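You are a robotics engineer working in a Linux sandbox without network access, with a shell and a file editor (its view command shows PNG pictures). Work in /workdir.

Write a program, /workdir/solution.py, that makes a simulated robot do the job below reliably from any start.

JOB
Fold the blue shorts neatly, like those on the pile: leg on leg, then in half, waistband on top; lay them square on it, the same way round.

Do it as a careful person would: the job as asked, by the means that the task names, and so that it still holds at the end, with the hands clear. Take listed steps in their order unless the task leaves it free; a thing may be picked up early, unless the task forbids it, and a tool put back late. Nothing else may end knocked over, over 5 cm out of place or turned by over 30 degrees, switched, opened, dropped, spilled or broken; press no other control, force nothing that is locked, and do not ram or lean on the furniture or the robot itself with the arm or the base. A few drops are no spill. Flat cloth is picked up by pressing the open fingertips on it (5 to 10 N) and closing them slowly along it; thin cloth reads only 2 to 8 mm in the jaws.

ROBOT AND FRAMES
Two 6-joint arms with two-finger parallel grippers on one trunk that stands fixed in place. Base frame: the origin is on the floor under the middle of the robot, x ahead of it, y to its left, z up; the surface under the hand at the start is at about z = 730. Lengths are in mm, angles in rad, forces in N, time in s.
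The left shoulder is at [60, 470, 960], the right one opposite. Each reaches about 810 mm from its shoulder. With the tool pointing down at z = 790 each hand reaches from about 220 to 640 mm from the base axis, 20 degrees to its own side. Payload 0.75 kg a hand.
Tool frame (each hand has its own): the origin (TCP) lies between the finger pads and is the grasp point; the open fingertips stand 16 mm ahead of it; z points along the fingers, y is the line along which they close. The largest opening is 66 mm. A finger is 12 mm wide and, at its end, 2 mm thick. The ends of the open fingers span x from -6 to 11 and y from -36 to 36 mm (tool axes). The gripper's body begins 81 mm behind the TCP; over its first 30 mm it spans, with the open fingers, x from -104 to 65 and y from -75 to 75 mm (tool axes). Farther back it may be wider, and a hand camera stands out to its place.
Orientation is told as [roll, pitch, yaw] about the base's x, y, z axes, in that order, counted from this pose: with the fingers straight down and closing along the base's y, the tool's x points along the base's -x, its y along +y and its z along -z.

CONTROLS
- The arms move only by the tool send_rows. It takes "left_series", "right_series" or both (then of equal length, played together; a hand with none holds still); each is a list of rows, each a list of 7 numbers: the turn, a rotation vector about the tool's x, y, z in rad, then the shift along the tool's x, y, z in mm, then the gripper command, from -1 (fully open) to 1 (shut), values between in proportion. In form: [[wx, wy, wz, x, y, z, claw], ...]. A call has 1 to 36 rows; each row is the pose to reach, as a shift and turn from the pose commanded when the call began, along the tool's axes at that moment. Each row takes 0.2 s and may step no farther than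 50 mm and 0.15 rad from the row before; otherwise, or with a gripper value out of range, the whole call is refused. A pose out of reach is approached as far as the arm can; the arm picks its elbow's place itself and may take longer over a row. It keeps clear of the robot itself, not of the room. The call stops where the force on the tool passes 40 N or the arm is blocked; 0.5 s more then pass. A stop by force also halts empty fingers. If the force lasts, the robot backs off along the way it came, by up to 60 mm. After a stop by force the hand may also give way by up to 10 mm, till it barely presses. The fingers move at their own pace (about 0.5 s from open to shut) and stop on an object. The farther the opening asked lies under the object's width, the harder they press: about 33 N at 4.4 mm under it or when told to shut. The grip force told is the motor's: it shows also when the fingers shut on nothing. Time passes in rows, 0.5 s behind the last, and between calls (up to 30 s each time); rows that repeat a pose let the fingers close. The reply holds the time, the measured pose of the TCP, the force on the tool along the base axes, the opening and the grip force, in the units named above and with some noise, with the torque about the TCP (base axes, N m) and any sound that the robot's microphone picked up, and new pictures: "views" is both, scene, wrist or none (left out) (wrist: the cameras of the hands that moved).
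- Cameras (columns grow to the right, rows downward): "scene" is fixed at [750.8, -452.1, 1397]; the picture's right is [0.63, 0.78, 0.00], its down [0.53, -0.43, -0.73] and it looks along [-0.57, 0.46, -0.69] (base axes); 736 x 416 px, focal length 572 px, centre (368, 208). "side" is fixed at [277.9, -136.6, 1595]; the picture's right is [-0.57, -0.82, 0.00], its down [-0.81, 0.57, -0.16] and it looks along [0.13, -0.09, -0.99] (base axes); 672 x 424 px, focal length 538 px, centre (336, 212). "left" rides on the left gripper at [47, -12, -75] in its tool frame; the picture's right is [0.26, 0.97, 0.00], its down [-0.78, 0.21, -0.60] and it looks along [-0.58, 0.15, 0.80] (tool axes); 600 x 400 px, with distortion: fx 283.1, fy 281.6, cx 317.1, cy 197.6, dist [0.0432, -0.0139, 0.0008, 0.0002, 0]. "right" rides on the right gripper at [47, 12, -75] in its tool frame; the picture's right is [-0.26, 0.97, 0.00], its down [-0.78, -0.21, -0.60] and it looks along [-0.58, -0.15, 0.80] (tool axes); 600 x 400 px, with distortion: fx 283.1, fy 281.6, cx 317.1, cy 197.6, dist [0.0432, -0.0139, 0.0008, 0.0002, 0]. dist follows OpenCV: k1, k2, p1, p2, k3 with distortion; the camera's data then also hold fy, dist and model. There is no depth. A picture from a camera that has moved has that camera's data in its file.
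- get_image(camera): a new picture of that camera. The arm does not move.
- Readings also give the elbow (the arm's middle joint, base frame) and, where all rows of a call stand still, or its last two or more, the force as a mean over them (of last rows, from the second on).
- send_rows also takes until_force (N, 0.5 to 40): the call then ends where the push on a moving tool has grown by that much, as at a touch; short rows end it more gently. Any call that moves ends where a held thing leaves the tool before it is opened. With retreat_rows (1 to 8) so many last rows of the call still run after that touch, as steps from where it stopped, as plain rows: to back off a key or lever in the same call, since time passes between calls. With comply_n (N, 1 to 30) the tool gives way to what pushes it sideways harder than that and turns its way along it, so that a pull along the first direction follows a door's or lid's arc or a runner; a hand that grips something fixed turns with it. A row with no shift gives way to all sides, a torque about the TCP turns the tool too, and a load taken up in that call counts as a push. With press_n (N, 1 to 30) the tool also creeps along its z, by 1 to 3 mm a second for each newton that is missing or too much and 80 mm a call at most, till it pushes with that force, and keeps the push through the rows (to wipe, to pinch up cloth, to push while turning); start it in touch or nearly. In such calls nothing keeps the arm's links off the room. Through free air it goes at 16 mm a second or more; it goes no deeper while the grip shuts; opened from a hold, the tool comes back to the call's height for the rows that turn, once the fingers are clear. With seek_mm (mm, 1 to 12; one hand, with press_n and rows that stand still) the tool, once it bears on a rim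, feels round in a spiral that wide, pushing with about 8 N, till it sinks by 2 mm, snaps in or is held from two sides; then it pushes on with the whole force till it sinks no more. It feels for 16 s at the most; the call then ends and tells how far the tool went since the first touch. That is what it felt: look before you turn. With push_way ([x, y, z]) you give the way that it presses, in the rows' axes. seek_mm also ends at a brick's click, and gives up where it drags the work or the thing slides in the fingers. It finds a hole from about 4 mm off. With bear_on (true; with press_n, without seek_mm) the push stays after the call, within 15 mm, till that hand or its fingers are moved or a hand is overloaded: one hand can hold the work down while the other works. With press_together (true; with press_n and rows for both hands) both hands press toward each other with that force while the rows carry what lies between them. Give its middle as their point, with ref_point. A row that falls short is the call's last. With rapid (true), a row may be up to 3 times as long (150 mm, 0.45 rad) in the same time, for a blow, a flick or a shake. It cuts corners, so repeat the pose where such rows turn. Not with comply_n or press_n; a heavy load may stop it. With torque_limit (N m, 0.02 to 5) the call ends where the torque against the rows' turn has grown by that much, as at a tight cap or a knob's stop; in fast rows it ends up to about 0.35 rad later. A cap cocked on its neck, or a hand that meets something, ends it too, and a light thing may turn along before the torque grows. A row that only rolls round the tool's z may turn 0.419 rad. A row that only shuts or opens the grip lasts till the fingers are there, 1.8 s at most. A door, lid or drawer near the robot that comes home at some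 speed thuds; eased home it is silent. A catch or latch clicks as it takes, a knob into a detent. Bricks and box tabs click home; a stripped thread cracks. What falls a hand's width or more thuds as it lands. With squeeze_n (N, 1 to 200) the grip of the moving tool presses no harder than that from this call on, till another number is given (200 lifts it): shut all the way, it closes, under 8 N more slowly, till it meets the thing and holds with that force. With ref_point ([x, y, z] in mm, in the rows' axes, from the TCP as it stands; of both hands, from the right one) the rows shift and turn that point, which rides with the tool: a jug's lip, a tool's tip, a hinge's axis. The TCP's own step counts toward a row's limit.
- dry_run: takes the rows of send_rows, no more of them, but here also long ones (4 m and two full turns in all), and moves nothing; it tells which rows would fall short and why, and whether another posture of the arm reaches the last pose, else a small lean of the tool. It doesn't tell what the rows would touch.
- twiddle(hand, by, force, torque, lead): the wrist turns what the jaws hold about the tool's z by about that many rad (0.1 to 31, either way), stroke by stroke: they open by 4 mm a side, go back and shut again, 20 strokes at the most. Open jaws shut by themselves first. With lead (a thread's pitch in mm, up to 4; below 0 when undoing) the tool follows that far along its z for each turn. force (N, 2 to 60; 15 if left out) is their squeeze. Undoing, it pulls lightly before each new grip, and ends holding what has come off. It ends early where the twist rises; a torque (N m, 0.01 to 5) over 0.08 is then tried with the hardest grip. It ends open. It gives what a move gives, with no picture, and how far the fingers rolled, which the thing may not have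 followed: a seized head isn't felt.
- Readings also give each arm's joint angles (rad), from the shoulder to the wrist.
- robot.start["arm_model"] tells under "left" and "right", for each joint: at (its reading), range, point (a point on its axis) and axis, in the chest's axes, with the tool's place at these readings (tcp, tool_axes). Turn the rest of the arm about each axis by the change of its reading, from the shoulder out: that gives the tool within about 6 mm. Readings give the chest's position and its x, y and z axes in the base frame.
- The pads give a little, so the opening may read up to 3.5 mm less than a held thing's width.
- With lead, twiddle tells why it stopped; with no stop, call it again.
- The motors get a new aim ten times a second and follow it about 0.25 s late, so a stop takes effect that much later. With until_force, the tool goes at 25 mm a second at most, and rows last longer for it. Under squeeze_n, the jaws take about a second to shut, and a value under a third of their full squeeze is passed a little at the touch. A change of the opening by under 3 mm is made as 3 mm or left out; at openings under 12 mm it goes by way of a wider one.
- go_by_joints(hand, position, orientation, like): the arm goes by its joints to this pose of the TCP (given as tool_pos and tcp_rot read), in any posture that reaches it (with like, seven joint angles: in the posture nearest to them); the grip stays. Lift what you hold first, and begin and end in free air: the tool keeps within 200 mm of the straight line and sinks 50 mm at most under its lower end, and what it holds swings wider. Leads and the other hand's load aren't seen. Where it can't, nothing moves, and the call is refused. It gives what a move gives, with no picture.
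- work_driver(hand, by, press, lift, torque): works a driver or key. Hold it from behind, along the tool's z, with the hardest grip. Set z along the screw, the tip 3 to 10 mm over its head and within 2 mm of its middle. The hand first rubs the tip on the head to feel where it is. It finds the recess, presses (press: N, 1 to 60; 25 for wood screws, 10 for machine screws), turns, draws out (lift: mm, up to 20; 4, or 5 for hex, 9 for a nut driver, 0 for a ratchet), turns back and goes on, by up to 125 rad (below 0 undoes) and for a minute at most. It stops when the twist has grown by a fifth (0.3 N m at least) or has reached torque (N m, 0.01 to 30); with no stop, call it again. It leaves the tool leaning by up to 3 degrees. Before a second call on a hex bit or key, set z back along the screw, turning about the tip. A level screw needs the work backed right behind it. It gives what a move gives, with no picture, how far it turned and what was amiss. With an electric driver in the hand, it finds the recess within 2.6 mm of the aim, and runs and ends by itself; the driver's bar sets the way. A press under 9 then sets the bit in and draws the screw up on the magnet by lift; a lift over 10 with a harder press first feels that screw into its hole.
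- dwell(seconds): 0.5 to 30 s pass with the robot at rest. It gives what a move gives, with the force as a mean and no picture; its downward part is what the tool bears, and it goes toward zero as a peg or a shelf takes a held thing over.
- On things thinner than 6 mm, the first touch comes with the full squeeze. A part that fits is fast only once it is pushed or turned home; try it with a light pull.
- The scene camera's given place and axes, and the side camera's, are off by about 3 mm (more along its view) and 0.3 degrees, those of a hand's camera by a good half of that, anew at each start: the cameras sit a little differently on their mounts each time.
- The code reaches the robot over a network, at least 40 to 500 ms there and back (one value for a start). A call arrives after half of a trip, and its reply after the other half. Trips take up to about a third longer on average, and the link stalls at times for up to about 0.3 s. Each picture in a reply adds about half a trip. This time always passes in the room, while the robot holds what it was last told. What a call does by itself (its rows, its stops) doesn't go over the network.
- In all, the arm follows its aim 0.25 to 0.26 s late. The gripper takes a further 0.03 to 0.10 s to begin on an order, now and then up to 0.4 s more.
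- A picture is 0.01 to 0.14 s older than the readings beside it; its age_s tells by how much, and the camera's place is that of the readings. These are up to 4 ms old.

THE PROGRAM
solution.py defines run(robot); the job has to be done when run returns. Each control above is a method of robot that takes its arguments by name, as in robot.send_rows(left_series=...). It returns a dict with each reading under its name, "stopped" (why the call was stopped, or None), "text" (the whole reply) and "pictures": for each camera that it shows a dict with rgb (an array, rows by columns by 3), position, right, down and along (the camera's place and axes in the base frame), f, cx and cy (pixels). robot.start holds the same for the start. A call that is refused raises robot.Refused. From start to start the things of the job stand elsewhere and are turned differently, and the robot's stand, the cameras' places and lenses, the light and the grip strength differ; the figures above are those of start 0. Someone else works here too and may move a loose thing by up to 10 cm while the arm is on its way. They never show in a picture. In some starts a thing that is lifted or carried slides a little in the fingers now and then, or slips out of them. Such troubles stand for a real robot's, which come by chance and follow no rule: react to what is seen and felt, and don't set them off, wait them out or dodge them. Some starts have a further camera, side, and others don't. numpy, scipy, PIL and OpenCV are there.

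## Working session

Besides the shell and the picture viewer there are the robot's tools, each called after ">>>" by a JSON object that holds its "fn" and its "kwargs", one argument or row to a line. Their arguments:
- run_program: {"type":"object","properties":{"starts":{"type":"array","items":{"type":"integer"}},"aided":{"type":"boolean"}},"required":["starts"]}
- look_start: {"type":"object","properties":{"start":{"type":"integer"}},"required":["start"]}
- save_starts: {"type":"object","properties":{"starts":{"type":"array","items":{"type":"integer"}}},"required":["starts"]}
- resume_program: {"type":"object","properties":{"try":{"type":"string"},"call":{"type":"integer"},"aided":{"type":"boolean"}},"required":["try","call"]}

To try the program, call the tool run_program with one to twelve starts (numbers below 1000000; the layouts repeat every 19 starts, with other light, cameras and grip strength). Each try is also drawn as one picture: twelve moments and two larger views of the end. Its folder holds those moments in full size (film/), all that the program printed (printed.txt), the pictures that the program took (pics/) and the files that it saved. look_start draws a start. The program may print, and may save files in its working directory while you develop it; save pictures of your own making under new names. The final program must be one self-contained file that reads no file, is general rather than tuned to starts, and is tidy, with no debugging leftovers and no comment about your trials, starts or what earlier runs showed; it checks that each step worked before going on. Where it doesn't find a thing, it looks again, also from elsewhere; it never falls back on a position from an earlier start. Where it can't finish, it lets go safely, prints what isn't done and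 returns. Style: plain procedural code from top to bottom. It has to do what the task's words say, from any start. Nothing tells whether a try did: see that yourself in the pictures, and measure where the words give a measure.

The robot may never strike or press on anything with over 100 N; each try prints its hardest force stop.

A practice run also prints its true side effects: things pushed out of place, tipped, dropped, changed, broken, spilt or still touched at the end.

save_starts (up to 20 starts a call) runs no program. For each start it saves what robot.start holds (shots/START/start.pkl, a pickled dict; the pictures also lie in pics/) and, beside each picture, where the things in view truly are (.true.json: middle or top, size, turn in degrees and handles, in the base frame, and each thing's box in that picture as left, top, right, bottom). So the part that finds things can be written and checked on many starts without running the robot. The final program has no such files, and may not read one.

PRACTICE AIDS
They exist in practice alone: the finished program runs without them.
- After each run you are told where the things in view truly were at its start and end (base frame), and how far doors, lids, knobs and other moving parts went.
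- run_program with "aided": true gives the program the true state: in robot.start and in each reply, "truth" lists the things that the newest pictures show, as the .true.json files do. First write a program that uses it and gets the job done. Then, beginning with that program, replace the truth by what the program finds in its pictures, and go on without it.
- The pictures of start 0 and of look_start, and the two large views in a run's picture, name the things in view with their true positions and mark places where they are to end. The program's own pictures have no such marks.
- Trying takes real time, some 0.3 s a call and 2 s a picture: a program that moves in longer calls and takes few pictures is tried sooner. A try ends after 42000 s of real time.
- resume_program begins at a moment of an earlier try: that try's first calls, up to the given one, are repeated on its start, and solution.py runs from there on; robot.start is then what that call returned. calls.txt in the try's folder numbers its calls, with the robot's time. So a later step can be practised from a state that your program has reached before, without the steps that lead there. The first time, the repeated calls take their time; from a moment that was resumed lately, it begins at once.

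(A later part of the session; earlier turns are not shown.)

```bash
cd /workdir && cat dev/motion.py dev/dbg.py
```

```text
# ---------------------------------------------------------------- moving

def pointing(yaw, tilt=0.0, toward=0.0):
    """Tool axes with the fingers closing across the direction yaw, and tilted from straight down towards a direction."""
    return turn(tilt * at_height(unit(toward - np.pi / 2), 0)) @ turn([0, 0, yaw]) @ FINGERS_DOWN


def bearing(hand, point):
    return np.arctan2(point[1] - SHOULDER[hand][1], point[0] - SHOULDER[hand][0])


def spare_reach(hand, tip, tool):
    wrist = tip - 216 * tool[:, 2] - SHOULDER[hand]
    out, up = np.hypot(wrist[0], wrist[1]), wrist[2]
    if np.arctan2(up, out) > 0.152:
        return 604 - np.hypot(out, up)
    return 300 - np.hypot(max(out - 302.4, 0), up - 46.3)


def leaning(hand, tip, yaw, level=False):
    """The most upright tool that reaches the point and clears the robot; with level, both fingertips stay at one height."""
    toward, tilts = bearing(hand, tip), np.arange(0, 0.8 if level else 1.45, 0.01)
    if tip[0] < 255 and tip[2] < 880 and not (level and abs(np.sin(yaw)) > 0.8) and spare_reach(hand, tip, FINGERS_DOWN) > 40:
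        toward, tilts = np.pi, np.array([min((255 - tip[0]) / 105, 0.6)])
    if level:
        square = yaw if np.cos(toward - yaw) > 0 else yaw + np.pi
        towards = square + np.array([0, 0.15, 0.3, 0.5]) * np.arcsin(np.sin(toward - square))
    else:
        towards = [toward]
    for way in towards:
        for tilt in tilts:
            tool = pointing(yaw, tilt, way)
            if spare_reach(hand, tip, tool) >= 14:
                return tool
    return max((pointing(yaw, tilt, towards[-1]) for tilt in tilts), key=lambda tool: spare_reach(hand, tip, tool))


def within_reach(hand, tip, tool):
    """The tool, leant away from the shoulder as far as the reach needs."""
    tools = [turn(tilt * at_height(unit(bearing(hand, tip) - np.pi / 2), 0)) @ tool for tilt in np.arange(0, 0.6, 0.01)]
    return tools[np.argmax([min(spare_reach(hand, tip, tool), 10) for tool in tools])]


def take_bearings(hand):
    """Starts the hand's plan afresh from where it stands."""
    (tip, tool), (true_tip, true_tool) = reading(hand, state["reply"]), where(hand)
    state["aim"][hand] = (tip, tool)
    state["plan"][hand] = (true_tip, true_tool, state["plan"][hand][2])
    state["trim"][hand] = (tip - true_tip, tool @ true_tool.T)


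def play(robot, paths, views=None, **options):
    """Runs rows of (fingertip place, tool axes, opening) for each hand."""
    count = max(len(path) for path in paths.values())
    paths = {hand: path + path[-1:] * (count - len(path)) for hand, path in paths.items()}
    for first in range(0, count, 36):
        series = {}
        for hand, path in paths.items():
            (tip0, tool0), (shift, rotation) = state["aim"][hand], state["trim"][hand]
            series[hand + "_series"] = []
            for row in path[first:first + 36]:
                tip, tool = row[0] + shift, rotation @ row[1]
                step = tool0.T @ (tip - TIP * tool[:, 2] - tip0 + TIP * tool0[:, 2])
                series[hand + "_series"].append(np.r_[turn_vector(tool0.T @ tool), step, np.clip(1 - row[2] / 33, -1, 1)].tolist())
                state["aim"][hand], state["plan"][hand] = (tip, tool), row
        if views and first + 36 >= count:
            series["views"] = views
        reply = state["reply"] = robot.send_rows(**series, **options)
        note(list(paths))
        if reply["stopped"] or "out of reach" in reply["text"]:
            for hand in paths:
                take_bearings(hand)
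            raise Failed("a move ended early: " + (reply["stopped"] or "out of reach"))


def move(robot, ways, step=45.0, hold=0, **options):
    """Leads the hands together through their waypoints; None in a waypoint keeps that part as it is."""
    paths = {hand: [state["plan"][hand]] for hand in ways}
    for index in range(max(len(way) for way in ways.values())):
        legs = {}
        for hand, way in ways.items():
            start = paths[hand][-1]
            goal = [old if new is None else new for old, new in zip(start, (*way[min(index, len(way) - 1)], None, None))]
            legs[hand] = (start, goal[0] - start[0], turn_vector(goal[1] @ start[1].T), goal[2] - start[2])
        count = int(np.ceil(max(max(np.linalg.norm(shift) / step, np.linalg.norm(spin) / 0.14, 1) for _, shift, spin, _ in legs.values())))
        for hand, (start, shift, spin, widen) in legs.items():
            paths[hand] += [(start[0] + share * shift, turn(share * spin) @ start[1], start[2] + share * widen) for share in np.arange(1, count + 1) / count]
    return play(robot, {hand: path[1:] + path[-1:] * hold for hand, path in paths.items()}, **options)


def settle(robot, hands, tolerance=2.5, views=None):
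    """Trims the commands until the hands truly stand where they were sent."""
    for attempt in range(2):
        off = False
        for hand in hands:
            (tip, tool), (goal_tip, goal_tool, _), (shift, rotation) = where(hand), state["plan"][hand], state["trim"][hand]
            miss, twist = goal_tip - tip, turn_vector(goal_tool @ tool.T)
            off |= np.hypot(miss[0], miss[1]) > tolerance or abs(miss[2]) > 2.5 * tolerance or np.linalg.norm(twist) > 0.006 * tolerance
            state["trim"][hand] = (shift + np.clip(miss * [0.9, 0.9, 0.7], -20, 20), turn(np.clip(twist, -0.07, 0.07)) @ rotation) if off else (shift, rotation)
        if not off and (attempt or not views):
            return
        play(robot, {hand: [state["plan"][hand]] * 2 for hand in hands}, views=views)


def retarget(hand, shift):
    """Shifts the place where the hand is meant to stand; settle then takes it there."""
    state["plan"][hand] = (state["plan"][hand][0] + shift, *state["plan"][hand][1:])
    state["trim"][hand] = (state["trim"][hand][0] - shift, state["trim"][hand][1])


def carry(robot, ways, step=35.0, **options):
    """Moves through waypoints of (fingertip place, yaw), leaning the tools no more than their reach needs."""
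    return move(robot, {hand: [(tip, leaning(hand, tip, yaw)) for tip, yaw in way] for hand, way in ways.items()}, step, **options)


def hover(robot, grips, z, height=18.0, views=None):
    """Brings the open hands over their grips of (place, yaw, opening, dip). The finger on the side that dip points to stands that much lower."""
    ways = {}
    for hand, (place, yaw, opening, dip) in grips.items():
        tool = turn(np.cross([0, 0, 1], at_height(dip, 0)) / opening) @ leaning(hand, at_height(place, z), yaw, True)
        ways[hand] = [(at_height(place, z + height) - 45 * tool[:, 2], tool, opening), (at_height(place, z + height),)]
    move(robot, ways, hold=2 if views else 1, views=views)
    if not views:
        settle(robot, list(grips))


def resync(hands):
    for hand in hands:
        tip, tool, opening = state["plan"][hand]
        sunk = at_height((0, 0), where(hand)[0][2] - 5 - tip[2])
        state["aim"][hand] = (state["aim"][hand][0] + sunk, state["aim"][hand][1])
        state["plan"][hand] = (tip + sunk, tool, opening)


def touch(robot, hands, z, force):
    """Sets the open fingertips on the cloth under them, pressing on until each hand feels it."""
    rows = {hand: [(at_height(state["plan"][hand][0], z + up), *state["plan"][hand][1:]) for up in (11, 6, 6, 6, 6, 6)] for hand in hands}
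    for attempt in range(4):
        play(robot, rows, press_n=force)
        rows = {hand: path[-3:] for hand, path in rows.items() if state["reply"][hand + "_force"][2] < min(force, 5.5)}
        if not rows:
            return


def shut(robot, shifts, force, pace=99.0, views=None):
    """Shuts the pressed fingertips along the cloth, by pace millimetres a row, while each hand moves by its shift."""
    paths = {}
    for hand, shift in shifts.items():
        tip, tool, opening = state["plan"][hand]
        gaps = [*np.arange(opening - pace, 12, -pace), 0.0]
        paths[hand] = [(tip + at_height(shift * min((opening - gap + pace / 2) / opening, 1) + 0.15 * (-1) ** row, 0), tool, gap) for row, gap in enumerate(gaps)]
    play(robot, paths, views, press_n=force)
    resync(shifts)


def release(robot, hands, opening=30.0, sweep=(0.0, 0.0), rises=(2, 4, 6, 20, 50, 85), views=None):
    """Opens the fingers while they rise and sweep aside."""
    paths = {hand: [] for hand in hands}
    for hand in hands:
        start, tool, gap = state["plan"][hand]
        for row, up in enumerate(rises, 1):
            tip = start + at_height(np.array(sweep) * min(row / (len(rises) - 3), 1), up)
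            paths[hand].append((tip, within_reach(hand, tip, tool), max(gap + (opening - gap) * min(row / 3, 1), 14)))
    play(robot, paths, views=views)


# ---------------------------------------------------------------- looking

def fixed_shots(robot):
    return [(camera, robot.get_image(camera=camera)) for camera in state["cameras"] if camera not in HANDS]


def hand_shots(robot, posts):
    """Takes the open hands to posts of (fingertip place, yaw, tilt) and has each take a picture."""
    move(robot, {hand: [(np.array(tip, float), pointing(yaw, tilt, bearing(hand, tip)), 66.0)] for hand, (tip, yaw, tilt) in posts.items()}, hold=2, views="wrist")
    return [(hand, state["reply"]) for hand in posts if hand in state["reply"].get("pictures", {})]


def both(tip, yaw, tilt):
    """A post for the left hand, and its mirror image for the right."""
    return {LEFT: (tip, yaw, tilt), RIGHT: ((tip[0], -tip[1], tip[2]), -yaw, tilt)}


def begin(robot):
    start = robot.start
    state.update(reply=start, model=start["arm_model"], cameras=list(start["pictures"]), aim={}, trim={}, plan={hand: (None, None, 66.0) for hand in HANDS})
    state["error"] = {camera: np.zeros(len(ARM_DOUBT if camera in HANDS else MOUNT_DOUBT)) for camera in state["cameras"]}
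    for hand in HANDS:
        take_bearings(hand)


def survey(robot):
    """Looks the table over from several sides, calibrates the arms and cameras, and finds the spread shorts and the pile."""
    shots = []
    for post in (((340, 190, 980), -0.3, 0.0), ((560, 230, 980), -2.0, 0.3), ((430, 250, 1100), -1.2, 0.0), ((290, 430, 1100), -0.6, -0.2)):
        shots += hand_shots(robot, both(*post))
    shots += fixed_shots(robot)
    state["cast"] = {camera: colour_cast([reply["pictures"][camera] for name, reply in shots if name == camera]) for camera in state["cameras"]}
    views = [make_view(*shot) for shot in shots]
    shorts = search(views, "blue", SPREAD, TABLE + 3, np.arange(-0.6, 0.61, 0.04))
    state["error"], shorts, misfit = calibrate(views, shorts)
    for hand in HANDS:
        take_bearings(hand)
    pile = refine(edge_points(views, "red", 749), FOLDED, search(views, "red", FOLDED, 749, np.arange(-0.6, 0.61, 0.04)))
    P("survey", shorts * [1, 1, 57.3], misfit, "pile", world(pile, [139, -158.5]), pile[2] * 57.3)
    return shorts, pile


import time, pickle, sys, base64, zlib
DBG = {"n": 0, "t0": time.time(), "V": {}}
V = DBG["V"]
np.set_printoptions(suppress=True, precision=1, linewidth=200)
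def P(*a):
    with open("log.txt", "a") as f: print(*a, file=f)
class Spy:
    def __init__(s, robot): s.r, s.start, s.Refused = robot, robot.start, robot.Refused
    def __getattr__(s, name):
        def call(**k):
            r = getattr(s.r, name)(**k); DBG["n"] += 1
            if r.get("pictures"):
                d = {a: b for a, b in r.items() if a != "pictures"}; d["pictures"] = {c: {a: b for a, b in p.items() if a != "rgb"} for c, p in r["pictures"].items()}
                with open("replies.pkl", "ab") as f: pickle.dump((DBG["n"], DBG.get("stage"), d), f)
            return r
        return call
def note(hands):
    r = state["reply"]; names = []; f = sys._getframe(2)
    while f and f.f_code.co_name != "run": names.append(f.f_code.co_name); f = f.f_back
    s = f"[{DBG['n']}] {'<'.join(n for n in names if n not in ('move', 'carry'))[:30]} t={r['t']:.1f} real={time.time()-DBG['t0']:.0f}" + (f" STOP={r['stopped']}" if r["stopped"] else "")
    for h in hands:
        p, R = where(h); c = state["plan"][h]
        s += f" | {h[0]} {p.round().astype(int)} d={(p-c[0]).round().astype(int)} tilt={np.degrees(np.arccos(-R[2,2])):.0f} roll={np.degrees(R[2,1]):.1f} Fz={r[h+'_force'][2]} w={r[h+'_grip_width']}/{r[h+'_gripper_force']:.0f}"
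    for t in (r.get("truth") or []):
        if t.get("name") == "blue shorts":
            k = f"{np.array(t['own_corners']).astype(int).tolist()} neck {np.array(t['neck']).astype(int)} top {t['top_z']}"
        elif "folded" in t.get("name", ""): k = f"{t['centre']} {t['yaw'] + 90}"
        else: continue
        if k != DBG.get(t["name"]): s += "\n      T " + t["name"][:11] + " " + k
        DBG[t["name"]] = k
    ex = " | ".join(l for l in r["text"].split("\n") if not l.startswith(("left_", "right_", "chest", "t:")) and "joints allow" not in l)
    if ex: s += "\n      TEXT " + ex[:400]
    P(s)
def snap(robot):
    if "side" in state["cameras"]: robot.get_image(camera="side")
def truth():
    t = [t for t in state['reply'].get('truth') or [] if t['name'] == 'blue shorts']
    return np.array(t[0]['own_corners'])[:, :2] if t else np.full((4, 2), np.nan)
CORNERS = np.array([(0, 317), (0, -317), (480, -197), (480, 197)], float)
def true_pose(use=(1, 2), tag=""):
    c = truth(); use = list(use); a, b = CORNERS[use] - CORNERS[use].mean(0), c[use] - c[use].mean(0)
    angle = np.arctan2((a[:, 0] * b[:, 1] - a[:, 1] * b[:, 0]).sum(), (a * b).sum())
    pose = np.r_[c[use].mean(0) - CORNERS[use].mean(0) @ axes(angle), angle]
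    P("POSE", tag, pose * [1, 1, 57.3], "rest", (local(pose, c) - CORNERS).round().tolist())
    return pose
def report(tag, pose):
    P("SEEN", tag, None if pose is None else (pose * [1, 1, 57.3], "corners", local(pose, truth()).round().tolist()))
def keep(name, **k):
    P("KEEP", name, "after call", DBG["n"]); DBG["stage"] = name
    pickle.dump(({a: b for a, b in state.items() if a != "reply"}, k, DBG["n"], state["reply"]["t"], {a: b for a, b in state["reply"].items() if a != "pictures"}), open(name + ".pkl", "wb"))
    if time.time() - DBG["t0"] > V.get("limit", 11000): raise SystemError("time guard")
KEY = {KEYS}
def which(robot): return KEY.get(tuple(round(v) for v in robot.start["left_tool_pos"]), -1)
```

```bash
cd /workdir && cat dev/f7.py dev/e13.py
```

```text
def look(robot, *posts):
    shots = [shot for post in posts for shot in hand_shots(robot, post)]
    return [make_view(*shot) for shot in shots + fixed_shots(robot)]


def last_views():
    return [make_view(camera, state["reply"]) for camera in state["reply"].get("pictures", {})]


def placed(spot, place, angle):
    return np.r_[np.array(place, float) - np.array(spot, float) @ axes(angle), angle]


def find(views, colour, outline, z, guess):
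    found = search(views, colour, outline, z, guess[2] + np.arange(-0.4, 0.41, 0.04))
    found = None if found is None else refine(edge_points(views, colour, z), outline, found)
    if found is None:
        raise Failed("lost")
    return found


def swing(start, end, count):
    """Poses on the way from one pose to another, turning about the one point that stays in place."""
    angle = end[2] - start[2]
    pivot = np.linalg.solve(np.eye(2) - axes(angle).T, end[:2] - start[:2] @ axes(angle))
    return [np.r_[pivot + (start[:2] - pivot) @ axes(angle * share), start[2] + angle * share] for share in np.linspace(0, 1, count)]


def glide(start, end, middle, count):
    """Poses on the way from one pose to another, with the middle going straight."""
    return [placed(middle, (1 - share) * world(start, middle) + share * world(end, middle), (1 - share) * start[2] + share * end[2]) for share in np.linspace(0, 1, count)]


def clear_of(pile, outline, pose, gap):
    """The pose, moved to the left as far as is needed to leave a gap to the pile."""
    return pose + [0, max(world(pile, FOLDED)[:, 1].max() + gap - world(pose, outline)[:, 1].min(), 0), 0]


def slide(robot, poses, spots, z, force=5, stretch=6.0):
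    """Presses both hands on the cloth and slides it through the poses."""
    yaws = {}
    for hand in HANDS:
        farthest = max(poses, key=lambda pose: np.linalg.norm(world(pose, spots[hand]) - SHOULDER[hand][:2]))
        yaws[hand] = bearing(hand, world(farthest, spots[hand])) - farthest[2]
        spots[hand] = spots[hand] - max(np.linalg.norm(world(farthest, spots[hand]) - SHOULDER[hand][:2]) - 705, 0) * unit(yaws[hand])
    hover(robot, {hand: (world(poses[0], spots[hand]), poses[0][2] + yaws[hand], 50.0, np.zeros(2)) for hand in HANDS}, z, 22)
    touch(robot, HANDS, z, force)
    ways = {hand: [] for hand in HANDS}
    for index, pose in enumerate(poses[1:]):
        for hand, other in (HANDS, HANDS[::-1]):
            apart = np.subtract(spots[hand], spots[other])
            tip = at_height(world(pose, spots[hand] + apart / np.linalg.norm(apart) * stretch / 2 * min(1, (index + 1) / 3)), z + 6)
            ways[hand].append((tip, leaning(hand, tip, pose[2] + yaws[hand], True)))
    move(robot, ways, 30, press_n=force)
    resync(HANDS)
    release(robot, HANDS, 50.0)


def grip_edges(robot, edges, z, force, pace, follow=0.0):
    """Pinches edges given as (point, outward direction, yaw, opening, beside, dip): the outer finger lands beside the edge."""
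    grips = {hand: (point - (opening / 2 - beside) * unit(outward), yaw, opening, dip * unit(outward)) for hand, (point, outward, yaw, opening, beside, dip) in edges.items()}
    hover(robot, grips, z, 24, views="wrist")
    for view in last_views():
        hand = view["camera"]
        across, along = local(np.r_[edges[hand][0], edges[hand][1]], edge_points([view], "blue", z)).T
        seen = across[(np.abs(along) < 14) & (np.abs(across) < 30)]
        P("edge", hand, len(seen), np.percentile(seen, [10, 50, 90]) if len(seen) else "")
        if len(seen) > 4:
            retarget(hand, at_height(np.median(seen) * unit(edges[hand][1]), 0))
    settle(robot, list(edges), 2.0)
    touch(robot, list(edges), z, force)
    shut(robot, {hand: -follow * edge[3] * unit(edge[1]) for hand, edge in edges.items()}, force, pace, views="wrist")


def turn_spread(robot, shorts, pile):
    room = shorts[1] + 165
    for (x, y, angle), left, right in (((615, 105, 44), (410, 105), (140, -185)), ((577, -40, 93), (140, 255), (112, -120))):
        goal = clear_of(pile, SPREAD, placed((240, 0), (x, min(y, room)), np.radians(angle)), 25)
        poses = swing(shorts, goal, 9)
        slide(robot, poses[:2] + [clear_of(pile, SPREAD, pose, 12) for pose in poses[2:]], {LEFT: left, RIGHT: right}, TABLE + 2, stretch=8)
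        shorts = find(look(robot, both((440, 280, 1020), -1.0, 0.1)), "blue", SPREAD, TABLE + 3, goal)
        P("goal", goal * [1, 1, 57.3]); report("turned", shorts)
    return shorts


def lower_half(guess):
    """The pose of the half that lies on the table, from its edges that the lifted half doesn't hide."""
    points = edge_points(last_views(), "blue", TABLE + 3)
    seen = refine(points, HALVED, guess, lambda u, n: n < -150, (35, 12))
    report("lower half", seen)
    return true_pose((1, 2), "bottom")


def fold_over(robot, shorts):
    yaws, corners = {LEFT: -np.pi, RIGHT: 0.0}, {LEFT: (458, 198), RIGHT: (28, 315)}
    bite, missing = {}, HANDS
    for opening, beside in (V["corner"], (40, 9), (46, 9)):
        dips = {hand: 1.5 if world(shorts, corners[hand])[0] > 238 else -3.0 for hand in missing}
        grip_edges(robot, {hand: (world(shorts, corners[hand]), shorts[2] + np.pi / 2, shorts[2] + yaws[hand], float(opening), beside, dips[hand]) for hand in missing}, TABLE + 2, 7, V["corner_pace"])
        bite.update({hand: opening - beside for hand in missing})
        missing = [hand for hand in missing if state["reply"][hand + "_grip_width"] < 1]
        if not missing:
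            break
        release(robot, missing, 40.0, rises=(2, 4, 20, 40))
    else:
        raise Failed("missed")
    keep("gripped", shorts=shorts, bite=bite)
    free = {hand: corners[hand][1] - bite[hand] for hand in HANDS}

    def go(pose, *stations, hold=1, views=None):
        ways = {RIGHT: [], LEFT: []}
        for station in stations:
            hem, waist = (np.array(part) + (free[hand] - length) * np.array(part) / np.hypot(*part) for hand, part, length in ((RIGHT, station[:2], 294), (LEFT, station[2:], 177)))
            half = np.sqrt(430 ** 2 + (free[RIGHT] - free[LEFT]) ** 2 - ((hem - waist) ** 2).sum()) / 2 + V["taut"]
            for hand, u, (n, up) in ((RIGHT, 243 - half, hem), (LEFT, 243 + half, waist)):
                ways[hand].append((at_height(world(pose, (u, n)), TABLE + up), pose[2] + yaws[hand]))
        carry(robot, ways, 35, hold=hold, views=views)

    goal = placed((240, 0), (V["crease"], world(shorts, (240, 0))[1]), (shorts[2] + np.pi / 2) / 2)
    lead = V["crease"] - 250
    go(goal, (lead, 135, lead - 85, 80), (195, 255, 102, 160), (110, 280, 58, 180), hold=2, views="both"); snap(robot)
    pose = lower_half(goal)
    go(pose, (10, 282, 5, 175), (-40, 260, -26, 156), (-120, 203, -70, 120), (-200, 128, -118, 78), hold=2, views="both"); snap(robot)
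    pose = lower_half(pose)
    go(pose, (-255, 62, -148, 42), (-V["land"], 15, 117 - V["land"], 15)); settle(robot, HANDS, 4)
    release(robot, HANDS, 30.0, -V["sweep"] * unit(pose[2] + np.pi / 2), V["rises"])
    halved = find(look(robot, both((400, 280, 1020), -1.0, 0.1)), "blue", HALVED, TABLE + 4, pose)
    report("halved", halved)
    return halved


def turn_halved(robot, halved, pile):
    poses = glide(halved, np.array([228.0, 250.0, 0.0]), (225, -135), 10)
    slide(robot, poses[:1] + [clear_of(pile, HALVED, pose, 12) for pose in poses[1:]], {LEFT: (390, -75), RIGHT: (95, -150)}, TABLE + 5, 5, 8)
    halved = find(look(robot, {LEFT: ((380, 330, 1020), -0.6, 0.1), RIGHT: ((380, -120, 1020), 0.9, 0.2)}), "blue", HALVED, TABLE + 4, poses[-1])
    report("turned back", halved)
    return halved


def look_at_pile(robot, pile):
    x, y = world(pile, MIDDLE)
    return look(robot, {RIGHT: ((max(x - 130, 290), y - 40, 1080), 0.0, 0.0)})


def fetch_pile(robot, pile, halved):
    home = find(look_at_pile(robot, pile), "red", FOLDED, 749, pile)
    P("home", world(home, MIDDLE), home[2] * 57.3)
    goal = np.array([248.0, -104.0, np.radians(5)])
    spot = MIDDLE + [np.clip((goal[2] - home[2]) * V["fetch_gain"], -50, 60), V["fetch_lead"]]
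    hover(robot, {RIGHT: (world(home, spot), home[2] + V["fetch_yaw"], 66.0, np.zeros(2))}, PILE_TOP)
    touch(robot, [RIGHT], PILE_TOP, 8)
    poses = glide(home, goal, MIDDLE, 5)[1:]
    poses[0][0] -= max(poses[0][0] - home[0], 0)
    move(robot, {RIGHT: [(at_height(world(pose, spot), PILE_TOP + 6), pointing(pose[2] + V["fetch_yaw"])) for pose in poses]}, 25, hold=1, press_n=8)
    resync([RIGHT])
    release(robot, [RIGHT], 66.0)
    pile = find(look_at_pile(robot, goal), "red", FOLDED, 749, goal)
    P("fetched", world(pile, MIDDLE), pile[2] * 57.3, "goal", world(goal, MIDDLE))
    return home, pile


def grip_fold_line(robot, halved):
    got, missing = {}, HANDS
    for kind, opening, inset, dip, force, pace in V["grips"]:
        spots = {LEFT: (V["line"], 0), RIGHT: (V["line"], -286)}
        P("GRIP", missing, kind, opening, inset, dip, force, pace)
        if kind == "edge":
            yaws = {hand: 0.0 for hand in HANDS}
            grip_edges(robot, {hand: (world(halved, spots[hand]), halved[2] + (np.pi / 2 if hand == LEFT else -np.pi / 2), halved[2], float(opening), inset, dip) for hand in missing}, TABLE + 5, force, pace, 0.45)
        else:
            yaws = {LEFT: -kind, RIGHT: kind}
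            hover(robot, {hand: (world(halved, np.add(spots[hand], (0, -inset - 6 if hand == LEFT else inset))), halved[2] + yaws[hand], float(opening), np.zeros(2)) for hand in missing}, TABLE + 5, 24)
            touch(robot, missing, TABLE + 5, force)
            shut(robot, {hand: np.zeros(2) for hand in missing}, force, pace, views="wrist")
        got.update({hand: (yaws[hand], 6 if kind == "edge" else opening / 2 * np.sin(kind)) for hand in missing})
        missing = [hand for hand in missing if state["reply"][hand + "_grip_width"] < (4.6 if kind != "edge" else 2.0 if hand == LEFT else 3.0)]
        if not missing:
            return got
        release(robot, missing, 44.0, rises=(2, 4, 20, 40), views="wrist")
    raise Failed("no grip on the fold line")


def fold_half(robot, halved, pile):
    got = grip_fold_line(robot, halved); keep("held", halved=halved, pile=pile, got=got)
    tips = {hand: local(halved, where(hand)[0][:2]) for hand in HANDS}
    P("tips", tips)
    reach = {hand: 480 - tips[hand][0] - got[hand][1] for hand in HANDS}
    side = {LEFT: tips[LEFT][1] + V["spread"], RIGHT: tips[RIGHT][1] - V["spread"]}

    def go(*stations, views="both"):
        """Each station is a pose of the fold line and the height of the hands, partly in millimetres and partly in lengths of the hanging cloth."""
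        carry(robot, {hand: [(at_height(world(pose, (-back * reach[hand], side[hand])), z + up * reach[hand]), pose[2] + got[hand][0]) for pose, back, z, up in stations] for hand in HANDS}, 35, hold=1, views=views); snap(robot)

    first = np.r_[world(halved, (V["line"], 0)), halved[2]]
    far = np.r_[world(pile, (277, -3)), pile[2]]
    go((first, 0, TABLE + 50, 0), (first, 0, TABLE + 140, 0))
    go((first, 0, PILE_TOP + 30, 1), (first + [0, 0.6, 0.6] * (far - first), 0, PILE_TOP + 30, 1), (far, 0, PILE_TOP + 24, 1))
    settle(robot, HANDS, 4)
    go((far, 0.03, PILE_TOP + 2, 1), (far, 0.33, PILE_TOP, 0.74), (far, 0.62, PILE_TOP, 0.47))
    go((far, 0.85, PILE_TOP + 4, 0.22), (far, 0.98, PILE_TOP + 20, 0), views=None)
    settle(robot, HANDS, 4)
    release(robot, HANDS, 36.0, -22 * unit(pile[2]) * (got[RIGHT][0] != 0), (3, 6, 10, 25, 55, 85), views="both")
    views = look(robot, {LEFT: ((380, 30, 1040), -1.1, 0.25), RIGHT: ((300, -330, 1080), 0.2, 0.0)})
    report("pile", pile)
    report("packet", refine(edge_points(views, "blue", PILE_TOP + 8), FOLDED, pile, gates=(40, 15)))


def return_pile(robot, pile, home):
    du, dn = local(pile, world(home, MIDDLE)) - MIDDLE
    spot = np.array([np.clip(MIDDLE[0] + 158 * du / dn, 70, 210), 4.0])

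    def pusher(pose, gap, z):
        tip = at_height(world(pose, spot + [0, gap]), z)
        tools = [pointing(pose[2] + V["push_yaw"], tilt, pose[2] - np.pi / 2) for tilt in np.arange(V["push_tilt"], 0, -0.02)]
        return tip, tools[np.argmax([min(spare_reach(RIGHT, tip, tool), 10) for tool in tools])], 66.0

    move(robot, {RIGHT: [pusher(pile, 30, 900), pusher(pile, 30, TABLE + 9)]}, hold=1)
    settle(robot, [RIGHT], 2.0, views="wrist")
    move(robot, {RIGHT: [pusher(pose, 0, TABLE + 7) for pose in glide(pile, home, MIDDLE, 6)]}, 25, hold=1, views="wrist")
    move(robot, {RIGHT: [pusher(home, 30, TABLE + 20), pusher(home, 50, 900)]})
    views = look_at_pile(robot, home)
    report("home", home)
    report("end", refine(edge_points(views, "blue", PILE_TOP + 8), FOLDED, home, gates=(40, 15)))


H = np.pi / 2
BASE = dict(corner=(30, 9), corner_pace=99, taut=3, crease=375, land=277, sweep=0, rises=(2, 4, 6, 20, 50, 85), fetch_yaw=H, fetch_gain=170, fetch_lead=40, line=200, spread=3, push_yaw=H, push_tilt=0.48,
            grips=[("edge", 56, 10, 4, 9, 8), ("edge", 64, 12, 5, 10, 8)])
LOW = (0, 0, 0, 0, 2, 20, 50, 85)
VARIANTS = {0: dict(grips=[(H, 56, 25, 0, 8, 5), ("edge", 50, 10, 4, 9, 8), ("edge", 64, 12, 5, 10, 8)]),
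            4: dict(corner=(26, 8), corner_pace=5, fetch_yaw=0, fetch_lead=0, grips=[(H, 66, 20, 0, 11, 4), ("edge", 44, 9, 4, 9, 6), ("edge", 60, 12, 5, 10, 8)]),
            3: dict(fetch_lead=80, corner=(34, 9), sweep=50, rises=LOW, taut=6),
            15: dict(corner=(30, 13), corner_pace=5, push_tilt=0.35, grips=[("edge", 44, 9, 4, 9, 6), ("edge", 60, 12, 5, 10, 8)]),
            8: dict(corner=(36, 14), sweep=35, rises=LOW, fetch_yaw=0, grips=[(H, 46, 10, 0, 7, 4), ("edge", 64, 10, 4, 9, 99), ("edge", 60, 12, 5, 10, 8)]),
            14: dict(corner=(24, 9), taut=0, grips=[(0.9, 60, 12, 0, 9, 6), ("edge", 56, 10, 4, 9, 8), ("edge", 64, 12, 5, 10, 8)])}


def run(robot):
    k = which(robot); V.update(BASE); V.update(VARIANTS[k]); P(VARIANTS[k]); robot = Spy(robot); begin(robot)
    try:
        shorts, pile = survey(robot); keep("surveyed", shorts=shorts, pile=pile)
        turned = turn_spread(robot, shorts, pile); keep("turned", turned=turned, pile=pile)
        halved = fold_over(robot, turned); keep("halved", halved=halved, pile=pile)
        halved = turn_halved(robot, halved, pile); keep("back", halved=halved, pile=pile)
        home, pile = fetch_pile(robot, pile, halved); keep("fetched", halved=halved, pile=pile, home=home)
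        try:
            fold_half(robot, halved, pile); keep("laid", pile=pile, home=home)
        except Failed as why:
            P("FAILED", why); release(robot, HANDS, 44.0); look(robot, both((340, 300, 1040), -0.5, 0.0))
        return_pile(robot, pile, home)
    except (Failed, SystemError) as why:
        P("FAILED", why)
```

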